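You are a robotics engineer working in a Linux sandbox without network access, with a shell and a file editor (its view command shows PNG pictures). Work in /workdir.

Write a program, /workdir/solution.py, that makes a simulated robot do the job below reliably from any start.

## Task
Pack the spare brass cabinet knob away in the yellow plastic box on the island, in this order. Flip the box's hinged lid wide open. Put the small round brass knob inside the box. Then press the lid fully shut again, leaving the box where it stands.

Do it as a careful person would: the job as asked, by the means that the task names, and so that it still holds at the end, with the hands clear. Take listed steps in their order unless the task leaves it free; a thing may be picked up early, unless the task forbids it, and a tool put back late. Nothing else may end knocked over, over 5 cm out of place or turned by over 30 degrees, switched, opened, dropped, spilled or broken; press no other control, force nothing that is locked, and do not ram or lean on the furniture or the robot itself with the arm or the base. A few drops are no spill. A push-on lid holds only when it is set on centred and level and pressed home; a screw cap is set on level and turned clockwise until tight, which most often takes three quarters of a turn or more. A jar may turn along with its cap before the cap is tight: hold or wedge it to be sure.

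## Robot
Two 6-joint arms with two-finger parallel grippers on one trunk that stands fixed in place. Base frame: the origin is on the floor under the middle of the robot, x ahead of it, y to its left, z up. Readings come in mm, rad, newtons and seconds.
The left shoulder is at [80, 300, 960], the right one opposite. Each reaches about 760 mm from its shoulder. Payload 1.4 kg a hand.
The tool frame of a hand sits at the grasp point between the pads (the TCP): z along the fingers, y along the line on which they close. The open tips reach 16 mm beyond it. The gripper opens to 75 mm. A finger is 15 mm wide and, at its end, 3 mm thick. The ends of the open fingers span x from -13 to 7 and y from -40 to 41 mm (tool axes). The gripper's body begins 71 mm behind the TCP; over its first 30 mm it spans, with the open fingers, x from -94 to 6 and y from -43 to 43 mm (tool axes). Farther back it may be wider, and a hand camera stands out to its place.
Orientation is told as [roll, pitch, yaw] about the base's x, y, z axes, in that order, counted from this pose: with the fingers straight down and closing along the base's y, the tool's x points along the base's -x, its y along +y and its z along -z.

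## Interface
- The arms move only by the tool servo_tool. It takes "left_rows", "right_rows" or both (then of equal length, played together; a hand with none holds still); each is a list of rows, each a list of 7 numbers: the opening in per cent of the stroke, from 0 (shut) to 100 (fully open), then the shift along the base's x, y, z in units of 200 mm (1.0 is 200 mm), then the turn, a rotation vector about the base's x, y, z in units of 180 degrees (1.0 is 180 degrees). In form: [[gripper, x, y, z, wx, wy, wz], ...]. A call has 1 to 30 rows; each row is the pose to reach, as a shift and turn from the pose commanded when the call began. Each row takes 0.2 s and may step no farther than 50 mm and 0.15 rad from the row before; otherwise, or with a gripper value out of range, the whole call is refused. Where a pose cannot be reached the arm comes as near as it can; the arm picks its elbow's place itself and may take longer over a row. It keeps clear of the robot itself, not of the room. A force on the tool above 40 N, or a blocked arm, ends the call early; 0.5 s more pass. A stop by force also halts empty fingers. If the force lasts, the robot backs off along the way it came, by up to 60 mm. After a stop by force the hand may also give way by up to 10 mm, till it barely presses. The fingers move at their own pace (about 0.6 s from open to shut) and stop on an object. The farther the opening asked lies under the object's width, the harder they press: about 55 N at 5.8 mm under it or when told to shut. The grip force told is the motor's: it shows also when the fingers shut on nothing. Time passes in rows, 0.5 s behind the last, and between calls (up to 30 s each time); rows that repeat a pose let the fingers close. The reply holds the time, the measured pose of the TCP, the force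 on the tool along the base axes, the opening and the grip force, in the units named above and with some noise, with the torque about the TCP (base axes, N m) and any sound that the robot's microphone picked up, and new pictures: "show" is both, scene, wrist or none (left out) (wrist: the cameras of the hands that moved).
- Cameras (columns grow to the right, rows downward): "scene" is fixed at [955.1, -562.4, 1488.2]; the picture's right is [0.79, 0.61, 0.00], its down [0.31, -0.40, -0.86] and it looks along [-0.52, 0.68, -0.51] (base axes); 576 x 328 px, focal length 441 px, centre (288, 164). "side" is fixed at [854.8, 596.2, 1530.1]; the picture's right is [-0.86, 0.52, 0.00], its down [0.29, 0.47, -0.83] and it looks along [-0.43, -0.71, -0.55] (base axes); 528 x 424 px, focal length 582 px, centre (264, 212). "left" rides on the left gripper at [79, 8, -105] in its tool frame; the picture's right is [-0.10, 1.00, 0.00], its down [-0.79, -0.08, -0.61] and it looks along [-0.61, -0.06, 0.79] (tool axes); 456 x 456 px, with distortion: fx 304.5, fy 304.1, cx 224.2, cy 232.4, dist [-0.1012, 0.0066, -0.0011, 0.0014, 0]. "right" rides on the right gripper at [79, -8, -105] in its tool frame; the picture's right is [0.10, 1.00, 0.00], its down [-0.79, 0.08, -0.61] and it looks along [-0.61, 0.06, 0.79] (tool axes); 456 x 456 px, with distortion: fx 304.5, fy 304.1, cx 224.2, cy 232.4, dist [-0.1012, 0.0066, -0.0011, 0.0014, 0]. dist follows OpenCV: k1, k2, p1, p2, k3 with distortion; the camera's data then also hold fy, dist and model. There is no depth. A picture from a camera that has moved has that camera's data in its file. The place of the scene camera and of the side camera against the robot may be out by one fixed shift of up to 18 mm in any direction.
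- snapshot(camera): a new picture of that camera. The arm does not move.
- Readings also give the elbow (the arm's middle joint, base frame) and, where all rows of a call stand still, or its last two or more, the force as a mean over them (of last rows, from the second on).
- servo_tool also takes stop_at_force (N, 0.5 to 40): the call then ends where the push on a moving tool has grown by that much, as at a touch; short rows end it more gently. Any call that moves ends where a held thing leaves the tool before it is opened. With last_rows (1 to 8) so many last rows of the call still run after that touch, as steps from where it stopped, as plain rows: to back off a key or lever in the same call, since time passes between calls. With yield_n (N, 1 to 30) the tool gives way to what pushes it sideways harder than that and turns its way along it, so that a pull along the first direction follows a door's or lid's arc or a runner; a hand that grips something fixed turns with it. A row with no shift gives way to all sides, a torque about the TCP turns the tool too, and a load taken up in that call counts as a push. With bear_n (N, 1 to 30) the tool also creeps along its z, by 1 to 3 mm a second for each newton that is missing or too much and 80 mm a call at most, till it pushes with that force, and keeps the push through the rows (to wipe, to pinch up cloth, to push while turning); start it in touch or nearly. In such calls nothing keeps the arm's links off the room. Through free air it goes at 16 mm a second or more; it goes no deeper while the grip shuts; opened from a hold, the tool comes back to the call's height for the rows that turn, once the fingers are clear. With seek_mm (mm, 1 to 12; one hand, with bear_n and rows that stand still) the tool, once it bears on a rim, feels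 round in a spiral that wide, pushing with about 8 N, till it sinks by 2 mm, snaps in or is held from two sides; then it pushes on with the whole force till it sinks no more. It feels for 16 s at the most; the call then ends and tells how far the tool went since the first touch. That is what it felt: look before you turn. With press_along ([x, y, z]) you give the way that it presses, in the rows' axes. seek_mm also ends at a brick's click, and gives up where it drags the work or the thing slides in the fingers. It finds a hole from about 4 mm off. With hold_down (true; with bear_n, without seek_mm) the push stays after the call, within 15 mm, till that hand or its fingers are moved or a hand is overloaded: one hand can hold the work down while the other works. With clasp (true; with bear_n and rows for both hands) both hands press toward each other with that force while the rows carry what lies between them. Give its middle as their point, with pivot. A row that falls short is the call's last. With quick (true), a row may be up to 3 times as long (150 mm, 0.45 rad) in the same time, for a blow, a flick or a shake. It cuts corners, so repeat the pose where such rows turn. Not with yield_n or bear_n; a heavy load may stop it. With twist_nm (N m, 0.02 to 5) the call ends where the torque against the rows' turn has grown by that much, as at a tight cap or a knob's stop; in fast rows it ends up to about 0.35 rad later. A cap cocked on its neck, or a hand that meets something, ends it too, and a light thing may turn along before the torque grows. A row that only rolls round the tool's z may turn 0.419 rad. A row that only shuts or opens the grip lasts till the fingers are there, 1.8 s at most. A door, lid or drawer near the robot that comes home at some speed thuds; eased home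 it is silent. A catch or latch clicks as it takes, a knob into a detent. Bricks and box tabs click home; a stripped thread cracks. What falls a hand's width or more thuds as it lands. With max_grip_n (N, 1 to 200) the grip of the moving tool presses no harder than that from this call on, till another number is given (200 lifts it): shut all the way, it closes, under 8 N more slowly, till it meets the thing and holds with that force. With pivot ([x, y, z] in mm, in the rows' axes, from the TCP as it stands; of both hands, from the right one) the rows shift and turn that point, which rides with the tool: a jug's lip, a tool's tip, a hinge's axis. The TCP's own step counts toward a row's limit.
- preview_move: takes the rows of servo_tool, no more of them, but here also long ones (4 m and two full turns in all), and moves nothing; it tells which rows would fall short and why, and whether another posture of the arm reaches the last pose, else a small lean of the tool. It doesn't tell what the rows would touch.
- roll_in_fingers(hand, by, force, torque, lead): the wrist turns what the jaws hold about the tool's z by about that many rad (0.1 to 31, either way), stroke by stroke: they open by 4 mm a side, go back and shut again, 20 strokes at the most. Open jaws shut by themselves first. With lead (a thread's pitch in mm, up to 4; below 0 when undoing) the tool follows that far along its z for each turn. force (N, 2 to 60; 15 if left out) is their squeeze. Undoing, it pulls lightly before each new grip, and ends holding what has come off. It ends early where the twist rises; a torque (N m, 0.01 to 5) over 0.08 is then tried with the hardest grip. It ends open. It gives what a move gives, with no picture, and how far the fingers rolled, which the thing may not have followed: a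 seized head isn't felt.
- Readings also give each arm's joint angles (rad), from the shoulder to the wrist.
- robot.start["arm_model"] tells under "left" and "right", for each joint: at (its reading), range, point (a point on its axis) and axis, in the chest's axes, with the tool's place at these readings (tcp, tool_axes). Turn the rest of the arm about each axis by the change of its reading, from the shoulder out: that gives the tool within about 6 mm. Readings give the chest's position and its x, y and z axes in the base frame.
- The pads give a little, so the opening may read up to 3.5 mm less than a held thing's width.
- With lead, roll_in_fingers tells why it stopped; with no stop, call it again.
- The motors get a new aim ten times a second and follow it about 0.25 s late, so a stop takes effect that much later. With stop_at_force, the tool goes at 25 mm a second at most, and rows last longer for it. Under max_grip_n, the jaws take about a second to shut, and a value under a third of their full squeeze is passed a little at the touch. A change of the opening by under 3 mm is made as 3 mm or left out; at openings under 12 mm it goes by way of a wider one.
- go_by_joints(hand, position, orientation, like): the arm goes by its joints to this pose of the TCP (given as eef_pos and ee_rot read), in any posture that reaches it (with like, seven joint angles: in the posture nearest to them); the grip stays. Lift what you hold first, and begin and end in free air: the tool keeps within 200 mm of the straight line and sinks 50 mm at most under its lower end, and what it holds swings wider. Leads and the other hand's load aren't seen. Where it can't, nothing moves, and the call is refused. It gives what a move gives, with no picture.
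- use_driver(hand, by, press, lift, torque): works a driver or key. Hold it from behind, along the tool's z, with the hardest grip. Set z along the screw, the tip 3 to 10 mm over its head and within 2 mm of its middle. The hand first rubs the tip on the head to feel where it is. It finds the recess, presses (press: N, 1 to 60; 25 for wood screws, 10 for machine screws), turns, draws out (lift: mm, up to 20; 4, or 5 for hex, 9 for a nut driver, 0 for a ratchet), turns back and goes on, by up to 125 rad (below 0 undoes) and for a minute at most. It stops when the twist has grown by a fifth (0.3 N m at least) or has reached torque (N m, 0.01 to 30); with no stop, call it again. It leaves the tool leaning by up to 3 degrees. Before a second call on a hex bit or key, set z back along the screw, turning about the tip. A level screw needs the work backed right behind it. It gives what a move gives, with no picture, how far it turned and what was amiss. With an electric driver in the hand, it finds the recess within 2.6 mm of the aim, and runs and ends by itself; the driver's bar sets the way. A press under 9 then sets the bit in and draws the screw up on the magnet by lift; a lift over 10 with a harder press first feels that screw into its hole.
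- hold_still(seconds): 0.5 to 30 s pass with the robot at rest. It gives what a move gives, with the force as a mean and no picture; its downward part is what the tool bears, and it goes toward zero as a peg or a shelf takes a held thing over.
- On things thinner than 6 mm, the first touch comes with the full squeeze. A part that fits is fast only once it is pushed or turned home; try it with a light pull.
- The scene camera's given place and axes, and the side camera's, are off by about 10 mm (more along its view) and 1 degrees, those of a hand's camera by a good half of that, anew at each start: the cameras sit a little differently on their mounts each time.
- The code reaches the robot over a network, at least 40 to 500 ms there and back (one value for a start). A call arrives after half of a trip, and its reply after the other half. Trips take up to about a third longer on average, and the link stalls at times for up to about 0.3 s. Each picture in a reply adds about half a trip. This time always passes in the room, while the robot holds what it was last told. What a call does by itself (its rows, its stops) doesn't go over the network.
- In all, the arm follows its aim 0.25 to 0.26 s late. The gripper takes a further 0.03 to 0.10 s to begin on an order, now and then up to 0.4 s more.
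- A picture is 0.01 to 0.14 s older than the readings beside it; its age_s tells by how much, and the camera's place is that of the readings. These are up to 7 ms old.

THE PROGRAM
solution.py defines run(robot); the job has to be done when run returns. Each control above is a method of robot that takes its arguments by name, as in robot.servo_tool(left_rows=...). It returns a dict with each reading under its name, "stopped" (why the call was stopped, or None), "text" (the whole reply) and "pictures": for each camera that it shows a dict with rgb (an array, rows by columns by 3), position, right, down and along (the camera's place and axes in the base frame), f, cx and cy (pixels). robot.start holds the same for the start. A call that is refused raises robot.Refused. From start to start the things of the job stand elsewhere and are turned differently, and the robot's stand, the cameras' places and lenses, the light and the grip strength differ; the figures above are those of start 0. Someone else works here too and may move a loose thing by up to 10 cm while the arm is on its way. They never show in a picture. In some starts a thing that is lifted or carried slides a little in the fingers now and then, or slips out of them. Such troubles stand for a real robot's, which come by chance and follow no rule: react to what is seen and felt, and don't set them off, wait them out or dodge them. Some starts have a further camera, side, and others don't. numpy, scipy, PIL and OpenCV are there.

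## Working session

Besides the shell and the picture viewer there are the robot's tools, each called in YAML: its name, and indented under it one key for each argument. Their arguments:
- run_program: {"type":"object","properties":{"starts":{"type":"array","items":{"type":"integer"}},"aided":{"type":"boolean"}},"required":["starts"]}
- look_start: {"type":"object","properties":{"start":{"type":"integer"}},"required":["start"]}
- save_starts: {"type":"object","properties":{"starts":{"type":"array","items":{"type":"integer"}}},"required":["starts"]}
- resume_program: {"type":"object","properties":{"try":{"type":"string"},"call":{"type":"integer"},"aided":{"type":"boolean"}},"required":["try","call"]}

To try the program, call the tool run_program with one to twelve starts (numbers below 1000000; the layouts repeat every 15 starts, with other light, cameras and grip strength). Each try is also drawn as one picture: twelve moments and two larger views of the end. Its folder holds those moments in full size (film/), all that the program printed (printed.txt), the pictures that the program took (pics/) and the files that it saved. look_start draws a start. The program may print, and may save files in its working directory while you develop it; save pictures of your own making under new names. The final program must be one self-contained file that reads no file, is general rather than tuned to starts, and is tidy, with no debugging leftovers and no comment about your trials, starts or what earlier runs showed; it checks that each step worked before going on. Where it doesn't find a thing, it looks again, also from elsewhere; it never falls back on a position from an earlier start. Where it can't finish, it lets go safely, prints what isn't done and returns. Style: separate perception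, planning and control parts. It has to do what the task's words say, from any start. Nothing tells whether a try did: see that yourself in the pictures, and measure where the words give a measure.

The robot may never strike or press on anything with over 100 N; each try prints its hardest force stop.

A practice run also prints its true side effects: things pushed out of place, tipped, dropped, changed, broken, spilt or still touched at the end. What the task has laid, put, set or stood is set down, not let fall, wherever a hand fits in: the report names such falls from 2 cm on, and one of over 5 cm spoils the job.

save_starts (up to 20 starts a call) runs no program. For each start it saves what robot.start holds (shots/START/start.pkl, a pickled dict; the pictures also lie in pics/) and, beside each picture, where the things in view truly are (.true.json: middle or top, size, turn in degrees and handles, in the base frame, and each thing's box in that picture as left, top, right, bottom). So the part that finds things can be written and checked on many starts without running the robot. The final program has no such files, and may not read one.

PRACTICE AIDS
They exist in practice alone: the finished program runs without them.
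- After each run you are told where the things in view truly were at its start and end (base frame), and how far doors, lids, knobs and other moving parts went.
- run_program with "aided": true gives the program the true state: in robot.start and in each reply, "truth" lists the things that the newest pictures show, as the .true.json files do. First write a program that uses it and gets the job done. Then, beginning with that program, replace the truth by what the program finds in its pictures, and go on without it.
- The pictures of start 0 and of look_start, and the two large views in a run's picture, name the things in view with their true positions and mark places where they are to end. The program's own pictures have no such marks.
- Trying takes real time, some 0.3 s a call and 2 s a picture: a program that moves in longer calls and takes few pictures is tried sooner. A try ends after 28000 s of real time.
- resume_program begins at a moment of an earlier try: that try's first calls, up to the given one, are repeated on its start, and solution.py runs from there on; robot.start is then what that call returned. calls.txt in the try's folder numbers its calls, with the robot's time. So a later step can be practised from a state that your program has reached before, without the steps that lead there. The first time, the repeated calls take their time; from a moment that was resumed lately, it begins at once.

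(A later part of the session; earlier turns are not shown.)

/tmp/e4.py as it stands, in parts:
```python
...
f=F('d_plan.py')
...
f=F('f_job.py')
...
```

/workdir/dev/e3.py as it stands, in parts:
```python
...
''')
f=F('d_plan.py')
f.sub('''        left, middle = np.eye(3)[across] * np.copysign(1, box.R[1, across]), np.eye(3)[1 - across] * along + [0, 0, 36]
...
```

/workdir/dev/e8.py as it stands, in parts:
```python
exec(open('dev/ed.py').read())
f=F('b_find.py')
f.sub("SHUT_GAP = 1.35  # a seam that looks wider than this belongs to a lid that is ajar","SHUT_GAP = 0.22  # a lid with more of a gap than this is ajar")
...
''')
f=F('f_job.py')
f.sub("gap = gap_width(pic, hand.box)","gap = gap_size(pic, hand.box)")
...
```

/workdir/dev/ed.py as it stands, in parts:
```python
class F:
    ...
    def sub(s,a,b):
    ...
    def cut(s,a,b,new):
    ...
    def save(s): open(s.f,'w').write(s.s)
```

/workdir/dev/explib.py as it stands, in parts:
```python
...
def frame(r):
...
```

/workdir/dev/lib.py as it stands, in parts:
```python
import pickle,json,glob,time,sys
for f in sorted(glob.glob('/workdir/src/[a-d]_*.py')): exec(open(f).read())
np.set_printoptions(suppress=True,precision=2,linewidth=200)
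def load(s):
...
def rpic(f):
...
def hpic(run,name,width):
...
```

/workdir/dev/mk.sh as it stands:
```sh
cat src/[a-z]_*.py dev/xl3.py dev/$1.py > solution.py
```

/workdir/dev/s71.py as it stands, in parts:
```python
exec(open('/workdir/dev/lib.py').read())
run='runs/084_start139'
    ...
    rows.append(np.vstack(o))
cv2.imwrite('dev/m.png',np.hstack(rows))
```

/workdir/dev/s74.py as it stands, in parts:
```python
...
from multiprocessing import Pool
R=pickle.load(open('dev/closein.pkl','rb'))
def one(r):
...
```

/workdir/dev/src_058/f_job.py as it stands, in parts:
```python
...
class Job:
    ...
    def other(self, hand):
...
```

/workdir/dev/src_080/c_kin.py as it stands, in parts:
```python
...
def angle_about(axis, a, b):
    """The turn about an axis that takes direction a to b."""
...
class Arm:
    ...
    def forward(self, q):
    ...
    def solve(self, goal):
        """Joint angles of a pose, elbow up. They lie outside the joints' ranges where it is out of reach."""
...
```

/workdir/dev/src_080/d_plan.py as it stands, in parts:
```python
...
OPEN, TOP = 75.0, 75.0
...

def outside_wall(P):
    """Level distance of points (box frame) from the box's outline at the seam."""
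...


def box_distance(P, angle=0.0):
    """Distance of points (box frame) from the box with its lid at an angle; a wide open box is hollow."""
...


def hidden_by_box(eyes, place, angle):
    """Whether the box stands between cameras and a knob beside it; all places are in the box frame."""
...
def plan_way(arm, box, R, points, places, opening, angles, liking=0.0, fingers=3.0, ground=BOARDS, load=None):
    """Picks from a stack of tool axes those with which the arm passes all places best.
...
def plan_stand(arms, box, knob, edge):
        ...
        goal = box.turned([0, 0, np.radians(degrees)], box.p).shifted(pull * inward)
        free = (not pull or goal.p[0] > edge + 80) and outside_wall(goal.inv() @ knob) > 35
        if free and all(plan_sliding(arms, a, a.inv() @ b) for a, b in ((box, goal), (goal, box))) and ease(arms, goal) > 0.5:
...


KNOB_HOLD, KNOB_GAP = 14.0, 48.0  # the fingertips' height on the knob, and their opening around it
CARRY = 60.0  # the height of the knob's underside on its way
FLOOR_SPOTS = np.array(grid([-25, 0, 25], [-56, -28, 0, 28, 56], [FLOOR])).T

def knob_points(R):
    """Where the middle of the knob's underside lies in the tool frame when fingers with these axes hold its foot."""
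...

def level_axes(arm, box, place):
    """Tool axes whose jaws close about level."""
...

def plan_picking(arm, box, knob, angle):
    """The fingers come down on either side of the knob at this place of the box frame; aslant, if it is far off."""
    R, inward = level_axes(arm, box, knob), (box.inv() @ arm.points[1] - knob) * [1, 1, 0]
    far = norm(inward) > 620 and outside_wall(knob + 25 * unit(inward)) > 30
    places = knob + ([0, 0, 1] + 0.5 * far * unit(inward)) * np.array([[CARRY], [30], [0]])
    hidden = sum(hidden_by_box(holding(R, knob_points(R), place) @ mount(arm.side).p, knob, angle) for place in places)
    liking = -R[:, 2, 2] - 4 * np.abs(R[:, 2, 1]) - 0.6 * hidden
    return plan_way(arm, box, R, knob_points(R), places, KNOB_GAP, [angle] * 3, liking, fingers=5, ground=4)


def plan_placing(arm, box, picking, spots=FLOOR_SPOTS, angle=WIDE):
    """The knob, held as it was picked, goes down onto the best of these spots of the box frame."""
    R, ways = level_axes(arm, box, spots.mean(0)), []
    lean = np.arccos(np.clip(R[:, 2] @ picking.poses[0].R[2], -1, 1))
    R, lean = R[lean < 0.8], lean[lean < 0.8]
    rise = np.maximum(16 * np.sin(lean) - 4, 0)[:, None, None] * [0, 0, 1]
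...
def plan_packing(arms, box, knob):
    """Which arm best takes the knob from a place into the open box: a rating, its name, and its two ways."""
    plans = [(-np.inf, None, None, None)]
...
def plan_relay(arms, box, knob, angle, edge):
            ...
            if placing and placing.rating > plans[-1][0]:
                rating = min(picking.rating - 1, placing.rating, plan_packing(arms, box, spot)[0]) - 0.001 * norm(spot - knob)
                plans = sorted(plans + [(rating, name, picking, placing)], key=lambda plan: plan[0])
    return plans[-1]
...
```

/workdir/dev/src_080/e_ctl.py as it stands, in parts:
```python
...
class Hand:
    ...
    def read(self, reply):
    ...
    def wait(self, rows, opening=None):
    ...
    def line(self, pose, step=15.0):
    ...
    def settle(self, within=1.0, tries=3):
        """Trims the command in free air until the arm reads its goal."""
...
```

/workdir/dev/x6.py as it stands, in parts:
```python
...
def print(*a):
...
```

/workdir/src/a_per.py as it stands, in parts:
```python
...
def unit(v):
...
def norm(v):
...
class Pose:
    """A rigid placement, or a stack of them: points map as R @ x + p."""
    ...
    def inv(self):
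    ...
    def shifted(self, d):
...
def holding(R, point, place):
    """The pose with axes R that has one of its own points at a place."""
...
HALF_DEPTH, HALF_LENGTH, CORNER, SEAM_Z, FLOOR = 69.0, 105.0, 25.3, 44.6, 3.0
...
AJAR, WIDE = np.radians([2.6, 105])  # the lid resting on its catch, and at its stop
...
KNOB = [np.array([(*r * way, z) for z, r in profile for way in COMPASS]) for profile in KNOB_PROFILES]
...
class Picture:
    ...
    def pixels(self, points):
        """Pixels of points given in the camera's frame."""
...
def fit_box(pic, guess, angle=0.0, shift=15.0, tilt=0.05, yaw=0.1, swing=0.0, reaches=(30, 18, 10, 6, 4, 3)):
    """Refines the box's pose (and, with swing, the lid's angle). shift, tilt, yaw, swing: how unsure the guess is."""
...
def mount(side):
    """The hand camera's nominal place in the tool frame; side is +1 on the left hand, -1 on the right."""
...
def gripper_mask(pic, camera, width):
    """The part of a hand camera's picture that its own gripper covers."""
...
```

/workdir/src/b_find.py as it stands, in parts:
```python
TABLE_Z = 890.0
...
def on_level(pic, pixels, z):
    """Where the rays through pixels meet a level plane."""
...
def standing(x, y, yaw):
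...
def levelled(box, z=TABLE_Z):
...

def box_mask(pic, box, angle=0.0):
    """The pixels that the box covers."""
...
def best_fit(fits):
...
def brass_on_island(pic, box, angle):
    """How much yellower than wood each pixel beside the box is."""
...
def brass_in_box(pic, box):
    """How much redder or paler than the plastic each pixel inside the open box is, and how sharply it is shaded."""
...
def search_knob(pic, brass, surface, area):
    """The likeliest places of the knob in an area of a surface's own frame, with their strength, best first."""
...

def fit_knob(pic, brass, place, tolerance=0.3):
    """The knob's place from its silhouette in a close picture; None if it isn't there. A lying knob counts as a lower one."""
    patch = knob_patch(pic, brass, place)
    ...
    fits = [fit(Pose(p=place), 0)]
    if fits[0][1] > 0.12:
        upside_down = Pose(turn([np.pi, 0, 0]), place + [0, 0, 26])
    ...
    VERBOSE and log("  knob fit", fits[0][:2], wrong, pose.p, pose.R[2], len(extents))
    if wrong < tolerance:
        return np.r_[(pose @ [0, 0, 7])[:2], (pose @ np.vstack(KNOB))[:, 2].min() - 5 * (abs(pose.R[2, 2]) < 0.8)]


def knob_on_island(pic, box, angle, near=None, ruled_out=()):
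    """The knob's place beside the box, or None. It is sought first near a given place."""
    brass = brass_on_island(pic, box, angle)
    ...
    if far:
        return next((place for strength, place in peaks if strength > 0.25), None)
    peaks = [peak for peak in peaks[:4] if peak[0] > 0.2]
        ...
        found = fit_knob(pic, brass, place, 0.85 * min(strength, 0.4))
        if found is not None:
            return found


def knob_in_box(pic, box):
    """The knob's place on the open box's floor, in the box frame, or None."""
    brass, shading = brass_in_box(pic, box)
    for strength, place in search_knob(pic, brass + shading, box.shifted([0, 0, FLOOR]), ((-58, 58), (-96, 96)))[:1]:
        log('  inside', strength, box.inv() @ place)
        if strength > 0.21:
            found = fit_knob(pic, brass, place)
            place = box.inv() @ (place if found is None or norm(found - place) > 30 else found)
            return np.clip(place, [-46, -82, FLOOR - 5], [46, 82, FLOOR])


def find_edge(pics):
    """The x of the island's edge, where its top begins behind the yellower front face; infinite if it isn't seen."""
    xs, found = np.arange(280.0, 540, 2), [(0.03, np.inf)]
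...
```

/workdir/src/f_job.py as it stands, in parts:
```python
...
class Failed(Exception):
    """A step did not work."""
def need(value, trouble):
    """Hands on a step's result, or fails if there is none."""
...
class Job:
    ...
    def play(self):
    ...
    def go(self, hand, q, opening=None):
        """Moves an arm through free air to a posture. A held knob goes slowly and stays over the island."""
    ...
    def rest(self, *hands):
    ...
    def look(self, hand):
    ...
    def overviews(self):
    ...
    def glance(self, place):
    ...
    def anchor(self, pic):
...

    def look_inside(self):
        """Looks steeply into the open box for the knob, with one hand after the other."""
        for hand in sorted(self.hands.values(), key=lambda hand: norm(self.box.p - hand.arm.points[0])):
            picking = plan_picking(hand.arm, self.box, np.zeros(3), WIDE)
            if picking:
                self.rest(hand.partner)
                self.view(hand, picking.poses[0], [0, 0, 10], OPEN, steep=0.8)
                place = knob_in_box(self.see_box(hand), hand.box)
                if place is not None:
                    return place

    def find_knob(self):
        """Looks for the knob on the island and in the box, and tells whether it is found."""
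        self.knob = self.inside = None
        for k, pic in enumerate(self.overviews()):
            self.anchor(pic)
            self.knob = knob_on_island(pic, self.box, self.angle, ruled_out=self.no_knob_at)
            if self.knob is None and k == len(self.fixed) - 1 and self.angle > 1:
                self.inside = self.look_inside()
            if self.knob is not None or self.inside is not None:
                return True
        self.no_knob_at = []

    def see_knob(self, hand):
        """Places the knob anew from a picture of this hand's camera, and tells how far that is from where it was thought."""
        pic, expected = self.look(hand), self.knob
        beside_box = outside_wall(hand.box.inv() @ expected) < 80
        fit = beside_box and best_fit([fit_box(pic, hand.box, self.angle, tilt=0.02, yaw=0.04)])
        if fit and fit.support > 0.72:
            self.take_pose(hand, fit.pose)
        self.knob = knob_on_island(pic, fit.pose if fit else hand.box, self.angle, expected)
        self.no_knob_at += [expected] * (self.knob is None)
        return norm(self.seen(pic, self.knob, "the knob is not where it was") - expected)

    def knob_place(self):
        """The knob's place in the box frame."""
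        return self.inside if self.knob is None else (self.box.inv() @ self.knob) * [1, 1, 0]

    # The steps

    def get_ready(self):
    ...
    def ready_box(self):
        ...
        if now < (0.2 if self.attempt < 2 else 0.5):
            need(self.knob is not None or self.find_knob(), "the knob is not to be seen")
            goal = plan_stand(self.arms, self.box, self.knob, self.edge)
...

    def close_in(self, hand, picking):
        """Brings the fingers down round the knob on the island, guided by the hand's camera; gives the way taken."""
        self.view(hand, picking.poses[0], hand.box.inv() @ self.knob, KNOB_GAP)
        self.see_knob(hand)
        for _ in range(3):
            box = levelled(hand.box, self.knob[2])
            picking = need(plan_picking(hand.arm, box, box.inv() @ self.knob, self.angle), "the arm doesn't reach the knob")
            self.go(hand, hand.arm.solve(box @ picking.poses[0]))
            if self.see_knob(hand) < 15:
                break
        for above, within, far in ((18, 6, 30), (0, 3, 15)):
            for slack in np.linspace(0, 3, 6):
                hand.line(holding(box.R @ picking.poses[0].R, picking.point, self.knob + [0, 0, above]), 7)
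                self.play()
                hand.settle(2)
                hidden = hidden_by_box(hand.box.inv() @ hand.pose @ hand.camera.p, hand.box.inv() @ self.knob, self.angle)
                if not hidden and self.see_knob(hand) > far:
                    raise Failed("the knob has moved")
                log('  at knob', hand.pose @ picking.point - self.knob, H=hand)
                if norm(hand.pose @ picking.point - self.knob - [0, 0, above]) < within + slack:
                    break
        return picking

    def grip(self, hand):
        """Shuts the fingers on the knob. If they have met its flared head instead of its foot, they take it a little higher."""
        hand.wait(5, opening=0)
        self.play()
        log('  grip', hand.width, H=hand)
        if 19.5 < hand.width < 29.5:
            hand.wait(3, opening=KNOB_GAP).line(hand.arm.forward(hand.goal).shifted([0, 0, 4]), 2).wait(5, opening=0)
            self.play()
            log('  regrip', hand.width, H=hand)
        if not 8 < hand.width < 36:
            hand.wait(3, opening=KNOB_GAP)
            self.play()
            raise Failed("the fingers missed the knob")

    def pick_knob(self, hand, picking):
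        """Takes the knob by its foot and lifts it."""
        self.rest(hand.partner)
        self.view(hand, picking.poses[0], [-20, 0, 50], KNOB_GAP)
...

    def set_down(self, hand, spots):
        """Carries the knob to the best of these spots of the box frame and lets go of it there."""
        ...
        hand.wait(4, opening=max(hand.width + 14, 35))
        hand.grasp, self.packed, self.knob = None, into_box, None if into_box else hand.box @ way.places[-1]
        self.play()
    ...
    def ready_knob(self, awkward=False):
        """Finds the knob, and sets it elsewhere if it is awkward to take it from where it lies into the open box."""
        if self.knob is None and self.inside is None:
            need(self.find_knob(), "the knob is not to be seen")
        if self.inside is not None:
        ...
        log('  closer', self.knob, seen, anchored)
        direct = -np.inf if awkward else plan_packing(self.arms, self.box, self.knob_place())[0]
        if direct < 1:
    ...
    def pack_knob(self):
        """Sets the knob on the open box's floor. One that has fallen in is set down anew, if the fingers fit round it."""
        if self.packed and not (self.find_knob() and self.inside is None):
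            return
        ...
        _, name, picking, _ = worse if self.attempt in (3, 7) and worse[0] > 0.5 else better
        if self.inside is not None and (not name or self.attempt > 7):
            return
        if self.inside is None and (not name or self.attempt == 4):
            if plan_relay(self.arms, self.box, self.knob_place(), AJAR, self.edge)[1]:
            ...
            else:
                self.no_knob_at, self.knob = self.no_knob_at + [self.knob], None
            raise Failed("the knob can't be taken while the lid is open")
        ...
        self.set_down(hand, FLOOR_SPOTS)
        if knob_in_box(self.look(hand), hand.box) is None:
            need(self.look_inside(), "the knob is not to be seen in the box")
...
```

```bash
cd /workdir; cp -r src dev/src_084; cat > dev/s75.py <<'EOF'
src=''.join(open(f).read() for f in sorted(__import__('glob').glob('/workdir/src/[a-d]_*.py')))
exec(open('/workdir/dev/lib.py').read())
import inspect,re
code=src[src.index('def fit_knob'):src.index('def knob_on_island')].replace('    if wrong < tolerance:','    return pose,wrong,sorted(round(f[0],3) for f in fits)\n    if 0:')
exec(code)
VERBOSE=0
def log(*a,**k): pass
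R=[r for r in pickle.load(open('dev/closein.pkl','rb')) if r['k'][3]>20]
ims=[]
for r in R:
    pic=rpic(r['f']);pic.place=Pose(*r['place']);M=Pose(*r['M']);pic.hidden=gripper_mask(pic,M,48)
    pose,wrong,costs=fit_knob(pic,brass_on_island(pic,Pose(*r['box']),r['a']),r['old']+[2,-2,5])
    a=pose.R[:,2];low=(pose@np.vstack(KNOB))[:,2].min()
    print(r['f'][5:17],r['f'][-13:-4],'head %4.0f tilt %3.0f'%(np.degrees(np.arctan2(a[1],a[0])),np.degrees(np.arccos(a[2]))),(pose@[0,0,7])[:2].round(0),round(low),'%.2f'%wrong,[float(c) for c in costs[:4]])
    im=cv2.imread(r['f']);c=pic.pixels(pic.place.inv()@pose@[0,0,10]).astype(int);W=60
    im=cv2.copyMakeBorder(im,W,W,W,W,0);im=cv2.resize(im[c[1]:c[1]+2*W,c[0]:c[0]+2*W],None,fx=1.5,fy=1.5)
    for part in KNOB:
        P=(pic.pixels(pic.place.inv()@pose@part)-c+W+0.5)*1.5;cv2.polylines(im,[cv2.convexHull(P.astype(np.int32))],True,(255,0,0),1)
    ims.append(im)
while len(ims)%8: ims.append(0*im)
cv2.imwrite('dev/m.png',np.vstack([np.hstack(ims[i:i+8]) for i in range(0,len(ims),8)]))
EOF
time python3 dev/s75.py
```

```text
074_start76/ 112_right head -167 tilt 110 [572. -24.] 888 0.11 [0.066, 0.166, 0.166, 0.173]
074_start76/ 114_right head -168 tilt 111 [570. -24.] 889 0.08 [0.058, 0.119, 0.181, 0.202]
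074_start76/ 120_right head -167 tilt 110 [570. -23.] 889 0.04 [0.057, 0.147, 0.156, 0.158]
074_start76/ 123_right head -168 tilt 110 [573. -25.] 888 0.05 [0.075, 0.127, 0.136, 0.162]
074_start76/ 128_right head -167 tilt 111 [571. -23.] 889 0.03 [0.072, 0.123, 0.131, 0.151]
074_start76/ 133_right head -168 tilt 111 [571. -23.] 888 0.04 [0.077, 0.139, 0.14, 0.166]
074_start77/ 179_right head -130 tilt 111 [ 620. -126.] 892 0.08 [0.059, 0.088, 0.189, 0.201]
074_start77/ 182_right head -130 tilt 111 [ 622. -127.] 891 0.05 [0.052, 0.176, 0.182, 0.194]
074_start77/ 184_right head -131 tilt 110 [ 622. -126.] 890 0.04 [0.06, 0.125, 0.15, 0.155]
074_start77/ 203_right head   71 tilt 111 [ 648. -193.] 891 0.08 [0.056, 0.083, 0.144, 0.146]
074_start77/ 205_right head   71 tilt 111 [ 647. -192.] 890 0.04 [0.05, 0.136, 0.152, 0.155]
074_start77/ 208_right head   71 tilt 111 [ 648. -191.] 889 0.04 [0.048, 0.108, 0.152, 0.161]
074_start77/ 225_right head   79 tilt 112 [ 659. -189.] 890 0.09 [0.061, 0.074, 0.142, 0.166]
074_start77/ 228_right head   81 tilt 112 [ 660. -187.] 889 0.09 [0.066, 0.076, 0.145, 0.157]
074_start77/ 230_right head   95 tilt 111 [ 660. -187.] 889 0.15 [0.072, 0.073, 0.149, 0.158]
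074_start77/ 232_right head   95 tilt 111 [ 659. -187.] 890 0.12 [0.07, 0.071, 0.153, 0.163]
074_start80/ 119_right head  179 tilt   4 [ 578. -163.] 884 0.12 [0.112]
074_start80/ 121_right head   12 tilt 112 [ 577. -159.] 880 0.03 [0.043, 0.049, 0.07, 0.117]
074_start80/ 123_right head   -2 tilt 112 [ 580. -160.] 880 0.02 [0.038, 0.047, 0.054, 0.154]
074_start80/ 127_right head   -1 tilt 112 [ 580. -160.] 881 0.03 [0.04, 0.049, 0.059, 0.153]
074_start80/ 129_right head    2 tilt 111 [ 582. -160.] 880 0.04 [0.045, 0.05, 0.056, 0.135]
084_start136 106_right head  139 tilt 111 [ 570. -283.] 890 0.08 [0.061, 0.077, 0.173, 0.177]
084_start136 109_right head  138 tilt 110 [ 570. -282.] 890 0.05 [0.055, 0.071, 0.198, 0.204]
084_start136 112_right head  137 tilt 110 [ 571. -284.] 889 0.04 [0.049, 0.067, 0.217, 0.229]
084_start136 130_right head   80 tilt 112 [ 571. -282.] 891 0.07 [0.052, 0.063, 0.133, 0.156]
084_start136 132_right head   82 tilt 111 [ 573. -282.] 889 0.05 [0.054, 0.064, 0.173, 0.179]
084_start136 134_right head   80 tilt 111 [ 573. -282.] 888 0.05 [0.053, 0.066, 0.153, 0.169]
084_start136 136_right head   82 tilt 110 [ 573. -282.] 888 0.04 [0.053, 0.065, 0.15, 0.165]
084_start136 155_right head  148 tilt   4 [ 555. -249.] 891 0.10 [0.083]
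084_start136 158_right head  145 tilt   4 [ 555. -249.] 891 0.11 [0.113]
084_start136 162_right head    4 tilt 112 [ 555. -249.] 886 0.03 [0.04, 0.058, 0.058, 0.139]
084_start136 164_right head    2 tilt 111 [ 555. -248.] 886 0.04 [0.046, 0.058, 0.059, 0.169]
084_start136 201_right head  -29 tilt 110 [ 538. -201.] 889 0.04 [0.06, 0.082, 0.09, 0.098]
084_start136 203_right head  -26 tilt 111 [ 538. -200.] 889 0.03 [0.053, 0.057, 0.095, 0.097]
084_start136 206_right head  -29 tilt 110 [ 536. -199.] 891 0.04 [0.059, 0.103, 0.103, 0.112]
084_start136 208_right head  -29 tilt 110 [ 537. -198.] 890 0.03 [0.056, 0.086, 0.092, 0.128]
084_start136 225_right head  -62 tilt 111 [ 557. -203.] 886 0.05 [0.044, 0.084, 0.161, 0.182]
084_start136 227_right head  -63 tilt 110 [ 562. -201.] 882 0.14 [0.059, 0.096, 0.156, 0.163]
084_start136 229_right head  -63 tilt 110 [ 561. -198.] 884 0.12 [0.064, 0.101, 0.158, 0.16]
084_start94/ 121_right head  -93 tilt 110 [ 599. -177.] 882 0.06 [0.061, 0.063, 0.166, 0.215]
084_start94/ 124_right head  -94 tilt 109 [ 601. -177.] 882 0.06 [0.061, 0.065, 0.144, 0.168]
084_start94/ 126_right head  -93 tilt 110 [ 600. -179.] 884 0.07 [0.062, 0.064, 0.189, 0.194]
084_start94/ 128_right head  -92 tilt 110 [ 601. -181.] 884 0.07 [0.065, 0.066, 0.157, 0.198]
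084_start94/ 134_right head  -93 tilt 110 [ 601. -179.] 884 0.06 [0.06, 0.063, 0.173, 0.199]
084_start94/ 154_right head  -85 tilt 111 [ 610. -196.] 882 0.08 [0.056, 0.061, 0.127, 0.141]
084_start94/ 156_right head  -87 tilt 111 [ 609. -198.] 884 0.06 [0.052, 0.056, 0.13, 0.14]
084_start94/ 160_right head  -89 tilt 109 [ 614. -196.] 883 0.05 [0.067, 0.097, 0.121, 0.123]
084_start94/ 166_right head  -90 tilt 109 [ 612. -196.] 884 0.05 [0.064, 0.081, 0.091, 0.125]
084_start94/ 169_right head  -92 tilt 109 [ 615. -198.] 884 0.04 [0.066, 0.09, 0.098, 0.124]
real	0m54.959s
user	1m38.079s
sys	0m0.231s
```

View /workdir/dev/m.png

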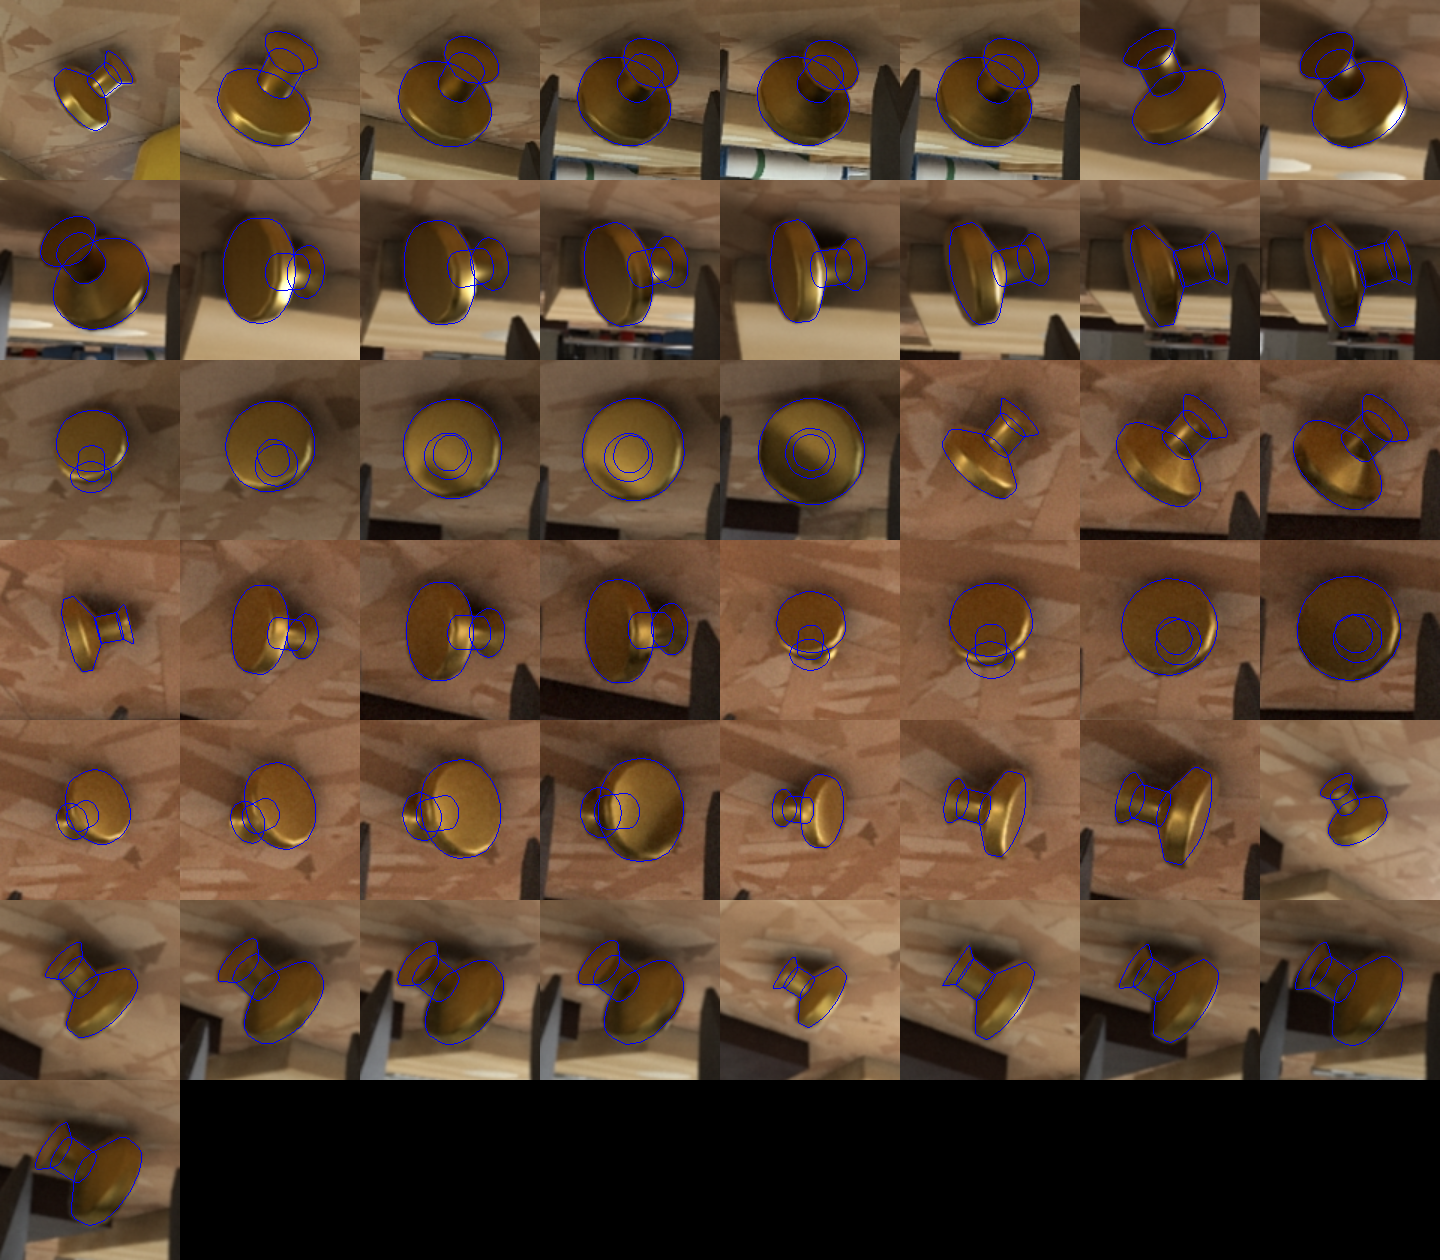

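```bash
cd /workdir; python3 - <<'EOF'
exec(open('dev/ed.py').read())
f=F('b_find.py')
f.sub('''"""The knob's place from its silhouette in a close picture; None if it isn't there. A lying knob counts as a lower one."""''',
 '''"""The knob's axes and its place on the ground under its head, from its silhouette in a close picture; None if it isn't there."""''')
f.sub("    if fits[0][1] > 0.12:","    if fits[0][0] > 0.06 or fits[0][1] > 0.12:")
f.sub("        return np.r_[(pose @ [0, 0, 7])[:2], (pose @ np.vstack(KNOB))[:, 2].min() - 5 * (abs(pose.R[2, 2]) < 0.8)]",
      "        return Pose(pose.R, np.r_[(pose @ [0, 0, 4.5])[:2], (pose @ np.vstack(KNOB))[:, 2].min()])")
f.sub('''"""The knob's place beside the box, or None.''','''"""The knob's pose beside the box, or None.''')
f.sub("return next((place for strength, place in peaks if strength > 0.25), None)","return next((Pose(p=place) for strength, place in peaks if strength > 0.25), None)")
f.sub('''        if found is not None:
            return found
''','''        if found:
            return found
''')
f.cut('def knob_in_box','def find_edge','''def knob_in_box(pic, box):
    """The knob's pose on the open box's floor, in the box frame, or None."""
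    brass, shading = brass_in_box(pic, box)
    peaks = search_knob(pic, brass + shading, box.shifted([0, 0, FLOOR]), ((-58, 58), (-96, 96)))
    for strength, place in [peak for peak in peaks if outside_wall(box.inv() @ peak[1]) < -9][:1]:
        log('  inside', strength, box.inv() @ place)
        if strength > 0.21:
            found = fit_knob(pic, brass, place)
            knob = box.inv() @ (found if found and norm(found.p - place) < 30 else Pose(box.R, place))
            return Pose(knob.R, np.clip(knob.p, [-46, -82, FLOOR], [46, 82, FLOOR]))


''')
d=F('d_plan.py')
i=d.s.index('def outside_wall');j=d.s.index('def box_distance');ow=d.s[i:j]
d.sub(ow,'')
f.sub('def box_mask(',ow+'def box_mask(')
d.sub('''KNOB_HOLD, KNOB_GAP = 14.0, 48.0  # the fingertips' height on the knob, and their opening around it
''','''KNOB_GAP = 48.0  # the fingers' opening around the knob
''')
d.cut('def knob_points(R):','def level_axes','''def lies(knob):
    return abs(knob.R[2, 2]) < 0.8


def knob_points(R, knob):
    """Where the knob's place lies in the tool frame when fingers with these axes hold it by its foot, or lying by its middle."""
    tips, hold = (6.0, 15.0) if lies(knob) else (14.0, 24.5)  # heights of the fingertips and of the grip
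    lowest = np.where(R[:, 2, :1] > 0, [-6.5, 0, 16], [6.5, 0, 16])
    along = R[:, 2] * [1, 0, 1]
    middle = [-0.42, 0, -0.92] - R[:, 2, :1] * [0.5, 0, 0]  # from the fingertip to the middle of the pad's level section
    depth = (hold - tips + ((lowest - [0, 0, 16]) * along).sum(1)) / (along * middle).sum(1)
    return np.array([0, 0, 16]) + middle * depth[:, None] - hold * R[:, 2] - lies(knob) * (knob.R[:, 2] @ R) * [0, 8.5, 0]


''')
d.cut('def plan_picking','def plan_placing','''def plan_picking(arm, box, knob, angle):
    """The fingers come down on either side of the knob, whose pose is in the box frame; aslant, if it is far off.

    A lying knob is taken squarely: across its head, or end to end.
    """
    R, inward = level_axes(arm, box, knob.p), (box.inv() @ arm.points[1] - knob.p) * [1, 1, 0]
    far = norm(inward) > 620 and outside_wall(knob.p + 25 * unit(inward)) > 30
    points, places = knob_points(R, knob), knob.p + ([0, 0, 1] + 0.5 * far * unit(inward)) * np.array([[CARRY], [30], [0]])
    hidden = sum(hidden_by_box(holding(R, points, place) @ mount(arm.side).p, knob.p, angle) for place in places)
    askew = lies(knob) * np.abs(np.sin(2 * angle_about(np.eye(3)[2], knob.R[:, 2], R[:, :, 1])))
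    liking = -R[:, 2, 2] - 4 * np.abs(R[:, 2, 1]) - 0.6 * hidden - 0.9 * askew
    return plan_way(arm, box, R, points, places, KNOB_GAP, [angle] * 3, liking, fingers=5, ground=4)


''')
d.sub('"""Which arm best takes the knob from a place into','"""Which arm best takes the knob from where it is into')
d.sub('''                rating = min(picking.rating - 1, placing.rating, plan_packing(arms, box, spot)[0]) - 0.001 * norm(spot - knob)
''','''                onward = plan_packing(arms, box, Pose(p=spot))[0]
                rating = min(picking.rating - 1, placing.rating, onward) - 0.001 * norm(spot - knob.p)
''')
d.sub('outside_wall(goal.inv() @ knob) > 35','outside_wall(goal.inv() @ knob.p) > 35')
j=F('f_job.py')
j.cut('    def look_inside','    # The steps','''    def look_inside(self):
        """Looks steeply into the open box for the knob, with one hand after the other."""
        for hand in sorted(self.hands.values(), key=lambda hand: norm(self.box.p - hand.arm.points[0])):
            picking = plan_picking(hand.arm, self.box, Pose(), WIDE)
            if picking:
                self.rest(hand.partner)
                self.view(hand, picking.poses[0], [0, 0, 10], OPEN, steep=0.8)
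                knob = knob_in_box(self.see_box(hand), hand.box)
                if knob:
                    return knob

    def find_knob(self):
        """Looks for the knob all over the island and then, if it has been lifted, in the box. Gives its pose or None."""
        self.knob = self.inside = None
        for pic in self.overviews():
            self.anchor(pic)
            self.knob = knob_on_island(pic, self.box, self.angle, ruled_out=self.no_knob_at)
            if self.knob:
                return self.knob
        self.no_knob_at = []
        if self.angle == WIDE and self.origin is not None:
            self.inside = self.look_inside()
        return self.inside

    def see_knob(self, hand, trust=1.0):
        """Places the knob anew from a picture of this hand's camera, and tells how far that is from where it was thought.

        Of a change in its distance from the camera, only the share trust is taken over.
        """
        pic, expected = self.look(hand), self.knob.p
        beside_box = outside_wall(hand.box.inv() @ expected) < 80
        fit = beside_box and best_fit([fit_box(pic, hand.box, self.angle, tilt=0.02, yaw=0.04)])
        if fit and fit.support > 0.72:
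            self.take_pose(hand, fit.pose)
        self.knob = knob_on_island(pic, fit.pose if fit else hand.box, self.angle, expected)
        self.no_knob_at += [expected] * (self.knob is None)
        change, ray = self.seen(pic, self.knob, "the knob is not where it was").p - expected, unit(expected - pic.place.p)
        self.knob = self.knob.shifted((trust - 1) * (change @ ray) * ray)
        return norm(change)

    def knob_by_box(self):
        """The knob's pose in the box frame."""
        return self.inside or self.box.inv() @ self.knob.shifted([0, 0, TABLE_Z - self.knob.p[2]])

''')
j.s=j.s.replace('self.knob_place()','self.knob_by_box()');j.save()
j.sub("need(self.knob is not None or self.find_knob(),","need(self.knob or self.find_knob(),")
j.cut('    def close_in','    def set_down','''    def close_in(self, hand, picking):
        """Brings the fingers down round the knob on the island, guided by the hand's camera; gives the way taken."""
        self.view(hand, picking.poses[0], hand.box.inv() @ self.knob.p, KNOB_GAP)
        self.see_knob(hand)
        for _ in range(3):
            box, axis = levelled(hand.box, self.knob.p[2]), self.knob.R[:, 2]
            picking = need(plan_picking(hand.arm, box, box.inv() @ self.knob, self.angle), "the arm doesn't reach the knob")
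            self.go(hand, hand.arm.solve(box @ picking.poses[0]))
            if self.see_knob(hand) < 15 and abs(axis @ self.knob.R[:, 2]) > 0.95:
                break
        R = box.R @ picking.poses[0].R
        for above, within, far, trust in ((18, 6, 30, 1.0), (0, 3, 15, 0.4)):
            for slack in np.linspace(0, 3, 6):
                hand.line(holding(R, picking.point, self.knob.p + [0, 0, above]), 7)
                self.play()
                hand.settle(2)
                hidden = hidden_by_box(hand.box.inv() @ hand.pose @ hand.camera.p, hand.box.inv() @ self.knob.p, self.angle)
                if not hidden and self.see_knob(hand, trust) > far:
                    raise Failed("the knob has moved")
                picking.point = knob_points(R[None], self.knob)[0]
                log('  at knob', hand.pose @ picking.point - self.knob.p, hand.pose.R.T @ self.knob.R[:, 2], H=hand)
                if norm(hand.pose @ picking.point - self.knob.p - [0, 0, above]) < within + slack:
                    break
        return picking

    def grip(self, hand, knob):
        """Shuts the fingers on the knob. If they have met a standing knob's flared head, they take it a little higher."""
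        hand.wait(5, opening=0)
        self.play()
        log('  grip', hand.width, H=hand)
        if 19.5 < hand.width < 29.5 and knob.R[2, 2] > 0.8:
            hand.wait(3, opening=KNOB_GAP).line(hand.arm.forward(hand.goal).shifted([0, 0, 4]), 2).wait(5, opening=0)
            self.play()
            log('  regrip', hand.width, H=hand)
        if not 8 < hand.width < 36:
            hand.wait(3, opening=KNOB_GAP)
            self.play()
            raise Failed("the fingers missed the knob")

    def pick_knob(self, hand, picking):
        """Takes the knob and lifts it."""
        self.rest(hand.partner)
        self.view(hand, picking.poses[0], [-20, 0, 50], KNOB_GAP)
        self.see_box(hand)
        if self.inside:
            self.come_down(hand, picking, True)
        else:
            picking = self.close_in(hand, picking)
        knob, self.knob, self.inside, self.packed = self.knob or self.inside, None, None, False
        self.grip(hand, knob)
        self.origin, hand.grasp = hand.pose @ picking.point, picking
        hand.line(hand.arm.forward(hand.goal).shifted(hand.box.R @ (picking.places[0] - picking.places[-1])), 10)
        self.play()

''')
j.sub("None if into_box else hand.box @ way.places[-1]","None if into_box else Pose(p=hand.box @ way.places[-1])")
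j.cut('''        if self.knob is None and self.inside is None:
            need(self.find_knob()''','''        direct = -np.inf if''','''        if not (self.knob or self.inside or self.find_knob()):
            if self.angle == WIDE and self.attempt > 2:  # it may lie behind the lid
                self.tip_lid()
            raise Failed("the knob is not to be seen")
        if self.inside:
            return
        pic = self.glance(self.knob.p)
        anchored, seen = self.anchor(pic), knob_on_island(pic, self.box, self.angle, self.knob.p, self.no_knob_at)
        if seen:
            seen = Pose(seen.R, on_level(pic, pic.pixels(pic.place.inv() @ seen.p), TABLE_Z))
            self.knob = seen if anchored or norm(seen.p - self.knob.p) > 50 else self.knob
        log('  closer', self.knob.p, self.knob.R[:, 2], anchored)
''')
j.sub("if self.packed and not (self.find_knob() and self.inside is None):","if self.packed and (not self.find_knob() or self.inside):")
j.sub("if self.inside is not None and (not name","if self.inside and (not name")
j.sub("if self.inside is None and (not name","if self.knob and (not name")
j.sub("self.no_knob_at + [self.knob], None","self.no_knob_at + [self.knob.p], None")
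j.sub("if knob_in_box(self.look(hand), hand.box) is None:","if not knob_in_box(self.look(hand), hand.box):")
EOF
grep -n "self.knob\b\|self.inside" src/f_job.py | wc -l; sed -n '/^class Pose/,/^class Pic/p' src/a_per.py; python3 - <<'EOF'
exec(open('/workdir/dev/lib.py').read())
VERBOSE=0
from multiprocessing import Pool
R=pickle.load(open('/workdir/dev/inbox.pkl','rb'))
print(len(R),R[0][0],R[0][1].keys())
EOF
cat dev/s38.py | head -30
```

```text
37
class Pose:
    """A rigid placement, or a stack of them: points map as R @ x + p."""

    def __init__(self, R=np.eye(3), p=(0, 0, 0)):
        self.R, self.p = np.array(R, float), np.array(p, float)

    def __matmul__(self, other):
        if isinstance(other, Pose):
            return Pose(self.R @ other.R, apply(self.R, other.p) + self.p)
        points = np.asarray(other, float)
        return points @ np.swapaxes(self.R, -1, -2) + (self.p if points.ndim == 1 else self.p[..., None, :])

    def __getitem__(self, index):
        return Pose(self.R[index], self.p[index])

    def inv(self):
        R = np.swapaxes(self.R, -1, -2)
        return Pose(R, -apply(R, self.p))

    def shifted(self, d):
        return Pose(self.R, self.p + d)

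    def turned(self, vector, centre):
        R = turn(vector)
        return Pose(R @ self.R, centre + apply(R, self.p - centre))


def holding(R, point, place):
    """The pose with axes R that has one of its own points at a place."""
    return Pose(R, place - apply(R, point))


# Box frame: origin under the middle, x toward the lip, y along the hinge, z up.
HALF_DEPTH, HALF_LENGTH, CORNER, SEAM_Z, FLOOR = 69.0, 105.0, 25.3, 44.6, 3.0
HINGE = np.array([-71.0, 0.0, 44.0])
AJAR, WIDE = np.radians([2.6, 105])  # the lid resting on its catch, and at its stop
BASE_PROFILE = [(0, 12), (2, 6.7), (6, 5.1), (43.5, 0)]
LID_PROFILE = [(45.5, 0), (68, 2.6), (70.8, 5), (72.6, 8), (74, 12), (75.1, 18)]


def ring(z, inset, n=9):
    """The box's rounded outline at a height."""
    r = max(CORNER - 0.15 * inset, 2)
    t = np.linspace(0, np.pi / 2, n)
    return np.vstack([np.c_[sx * (HALF_DEPTH - inset - r) + r * np.cos(t + k * np.pi / 2),
                            sy * (HALF_LENGTH - inset - r) + r * np.sin(t + k * np.pi / 2), np.full(n, z)]
                      for k, (sx, sy) in enumerate([(1, 1), (-1, 1), (-1, -1), (1, -1)])])


def resample(loop, step):
    """Evenly spaced points on a closed polygon, and the polygon's direction at each."""
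    loop = np.vstack([loop, loop[:1]])
    s = np.r_[0, np.cumsum(np.linalg.norm(np.diff(loop, axis=0), axis=1))]
    t = np.arange(0, s[-1], step)
    k = np.searchsorted(s, t, side="right") - 1
    d = unit(loop[k + 1] - loop[k])
    return loop[k] + d * (t - s[k])[:, None], d


BASE = np.vstack([ring(*level) for level in BASE_PROFILE])
LID = np.vstack([ring(*level) for level in LID_PROFILE])
SEAM, SEAM_DIR = resample(ring(SEAM_Z, 0, 13), 3.5)


def lid_pose(angle):
    R = turn([0, -angle, 0])
    return Pose(R, HINGE - R @ HINGE)


# The knob stands on its head. Its head, neck and foot are each convex, with outlines given as (height, radius).
KNOB_PROFILES = [[(0, 10.6), (2, 15.3), (6, 15.7), (12.5, 5.6)], [(12.5, 5.6), (22, 5.6)], [(22, 5.6), (25.7, 8.5)]]
COMPASS = turn(np.arange(32)[:, None] * [0, 0, np.pi / 16])[:, :2, 0]
KNOB = [np.array([(*r * way, z) for z, r in profile for way in COMPASS]) for profile in KNOB_PROFILES]
KNOB_END = KNOB[-1][-len(COMPASS):]  # the flat end of the foot, which looks pale when seen at a slant

# Tool frame: the outline of a finger as (x, distance from its pad, z).
FINGER_EDGE = np.array([(6.5, 21.9, -45), (6.5, 9, -14.3), (6.5, 3, 16), (6.5, 1.1, 16), (-6.2, 0.1, 16), (-48, 1.9, -35)])


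# ----------------------------------------------------------------------------------------------------------------
# Perception: pictures in, places out
# ----------------------------------------------------------------------------------------------------------------

class Picture:
144 071_start30/pics/104_left.png dict_keys(['rgb', 'place', 'hidden'])
exec(open('/workdir/dev/lib.py').read())
VERBOSE=0
def log(*a,**k): pass
R=pickle.load(open('dev/inbox.pkl','rb'));E=[];fp=0;miss=0
for f,d,b,kb,t in R:
    pic=rpic('runs/'+f);pic.place=Pose(*d['place']);pic.hidden=d['hidden'];b=Pose(*b)
    p=knob_in_box(pic,b)
    if kb is None: fp+=p is not None
    elif p is None: miss+=1
    else: E.append(norm((p-kb)[:2]))
print(fp,miss,np.sort(E).round())
```

```bash
cd /workdir; cat > dev/s76.py <<'EOF'
exec(open('/workdir/dev/lib.py').read())
VERBOSE=0
from multiprocessing import Pool
S=[]
def log(*a,**k):
    if a[0]=='  inside': S.append(a[1])
R=pickle.load(open('dev/inbox.pkl','rb'))
def one(r):
    f,d,b,kb,t=r;S.clear()
    pic=rpic('runs/'+f);pic.place=Pose(*d['place']);pic.hidden=d['hidden'];b=Pose(*b)
    p=knob_in_box(pic,b)
    return (S+[0])[0],None if kb is None else (norm((p.p-kb)[:2]) if p else -1),t,p and np.degrees(np.arccos(p.R[2,2]))
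with Pool(2) as p: O=p.map(one,R)
print('empty',np.sort([o[0] for o in O if o[1] is None])[-12:])
print('full',np.sort([o[0] for o in O if o[1] is not None]))
print('err',np.sort([o[1] for o in O if o[1] is not None]).round())
print([(int(o[2]),int(o[3])) for o in O if o[1] is not None and o[3] is not None])
pic=hpic('runs/084_start139','107_right',75);fit=fit_box(pic,standing(433,-30,np.radians(80)),WIDE);S.clear();print(fit.support,knob_in_box(pic,fit.pose),S)
R=[r for r in pickle.load(open('dev/closein.pkl','rb'))]
def two(r):
    pic=rpic(r['f']);pic.place=Pose(*r['place']);M=Pose(*r['M']);pic.hidden=gripper_mask(pic,M,48)
    t=time.process_time();f=fit_knob(pic,brass_on_island(pic,Pose(*r['box']),r['a']),r['old']+[2,-2,1])
    return r['f'],r['k'][3],f and np.degrees(np.arccos(f.R[2,2])),time.process_time()-t
with Pool(2) as p: O=p.map(two,R)
print('slow',sum(o[3]>0.6 for o in O if o[1]<20),'of',len(O))
for o in O:
    if o[2] is None or abs(o[1]-o[2])>15: print(o)
EOF
time OMP_NUM_THREADS=1 python3 dev/s76.py
```

```text
empty [0.11 0.11 0.12 0.12 0.12 0.12 0.13 0.14 0.17 0.18 0.26 0.26]
full [0.   0.   0.05 0.1  0.11 0.11 0.12 0.12 0.13 0.15 0.15 0.16 0.23 0.24 0.3  0.3  0.3  0.3  0.31 0.32 0.32 0.32 0.32 0.33 0.33 0.33 0.33 0.34 0.34 0.35 0.35 0.35 0.36 0.36 0.36 0.36 0.36 0.36 0.38
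 0.38 0.39 0.39 0.39 0.4  0.4  0.4  0.4  0.4  0.4  0.4  0.4  0.4  0.4  0.41 0.42 0.43 0.43 0.44 0.45 0.45 0.45 0.46 0.46 0.46 0.46 0.46 0.46 0.46 0.46 0.47 0.48 0.48 0.51]
err [-1. -1. -1. -1. -1. -1. -1. -1. -1. -1. -1. -1.  1.  1.  1.  1.  1.  2.  3.  3.  3.  3.  3.  3.  3.  4.  4.  4.  4.  4.  4.  4.  4.  4.  4.  4.  5.  5.  5.  5.  5.  5.  6.  6.  6.  6.  6.  6.  7.
  8.  8.  8.  8.  8.  9.  9.  9. 10. 10. 10. 10. 11. 12. 12. 13. 14. 16. 16. 17. 18. 18. 25. 28.]/workdir/dev/s76.py:12: RuntimeWarning: invalid value encountered in arccos
  return (S+[0])[0],None if kb is None else (norm((p.p-kb)[:2]) if p else -1),t,p and np.degrees(np.arccos(p.R[2,2]))
/workdir/dev/s76.py:12: RuntimeWarning: invalid value encountered in arccos
  return (S+[0])[0],None if kb is None else (norm((p.p-kb)[:2]) if p else -1),t,p and np.degrees(np.arccos(p.R[2,2]))
Traceback (most recent call last):
  File "/workdir/dev/s76.py", line 17, in <module>
    print([(int(o[2]),int(o[3])) for o in O if o[1] is not None and o[3] is not None])
                      ~~~^^^^^^
ValueError: cannot convert float NaN to integer

real	0m44.888s
user	1m18.415s
sys	0m0.527s
```

```bash
cd /workdir; python3 - <<'EOF'
s=open('dev/s76.py').read()
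s=s.replace("print([(int(o[2]),int(o[3])) for o in O if o[1] is not None and o[3] is not None])","print([(int(o[2]),round(np.nan_to_num(o[3]))) for o in O if o[1] is not None and o[3] is not None]);print([r[0] for r,o in zip(R,O) if o[1] is None and o[0]>0.16])")
s=s.replace("print('full'","0 and print('full'").replace("print('err'","0 and print('err'")
open('dev/s76.py','w').write(s)
EOF
time OMP_NUM_THREADS=1 python3 -W ignore dev/s76.py
```

```text
empty [0.11 0.11 0.12 0.12 0.12 0.12 0.13 0.14 0.17 0.18 0.26 0.26]
[(0, 2), (0, 0), (0, 1), (1, 1), (1, 1), (0, 0), (0, 0), (0, 1), (0, 1), (0, 3), (1, 0), (1, 4), (0, 1), (0, 2), (0, 2), (0, 0), (0, 0), (0, 1), (0, 1), (0, 0), (0, 0), (0, 1), (0, 3), (1, 0), (1, 4), (0, 1), (0, 2), (0, 2), (0, 0), (0, 116), (0, 0), (0, 4), (0, 0), (0, 2), (0, 0), (42, 116), (42, 0), (42, 4), (0, 0), (0, 2), (1, 1), (1, 1), (1, 1), (0, 1), (0, 3), (0, 2), (0, 0), (0, 3), (0, 0), (0, 2), (0, 2), (0, 0), (0, 1), (109, 0), (109, 0), (109, 111), (109, 2), (109, 112), (109, 3), (109, 3), (109, 111)]
['071_start55/pics/080_left.png', '072_start60/pics/141_right.png', '072_start65/pics/069_right.png', '073_start65/pics/065_right.png']
0.7883597883597884 None [np.float32(0.11178558)]
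slow 17 of 560
real	2m25.261s
user	3m54.771s
sys	0m1.457s
```

```bash
cd /workdir; python3 - <<'EOF'
import cv2,numpy as np
fs=['071_start55/pics/080_left.png', '072_start60/pics/141_right.png', '072_start65/pics/069_right.png', '073_start65/pics/065_right.png']
cv2.imwrite('dev/m.png',np.hstack([cv2.resize(cv2.imread('runs/'+f),(380,380)) for f in fs]))
EOF
```

```text
(no output)
```

View /workdir/dev/m.png

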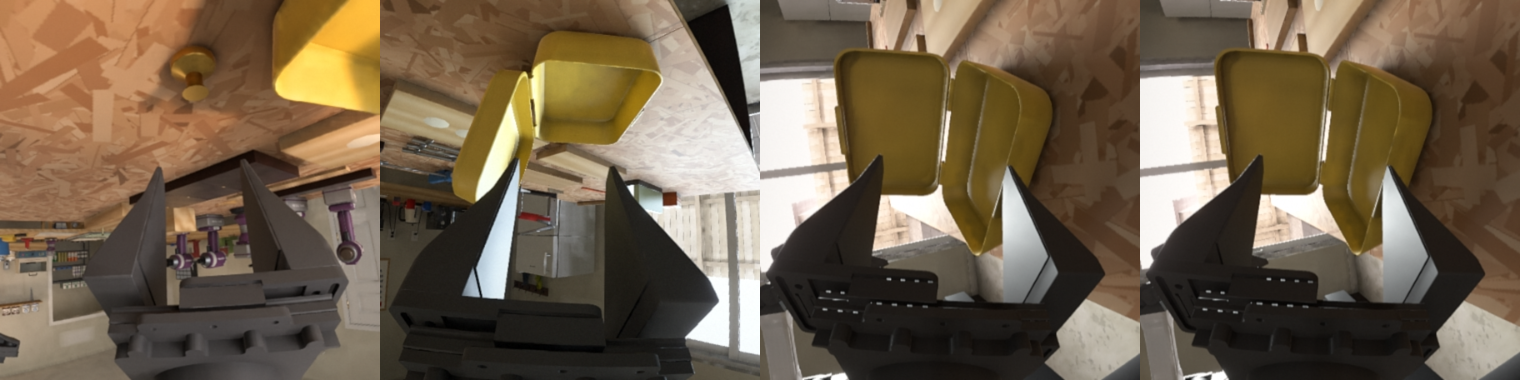

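```bash
cd /workdir; sh dev/mk.sh full
```

```text
(no output)
```

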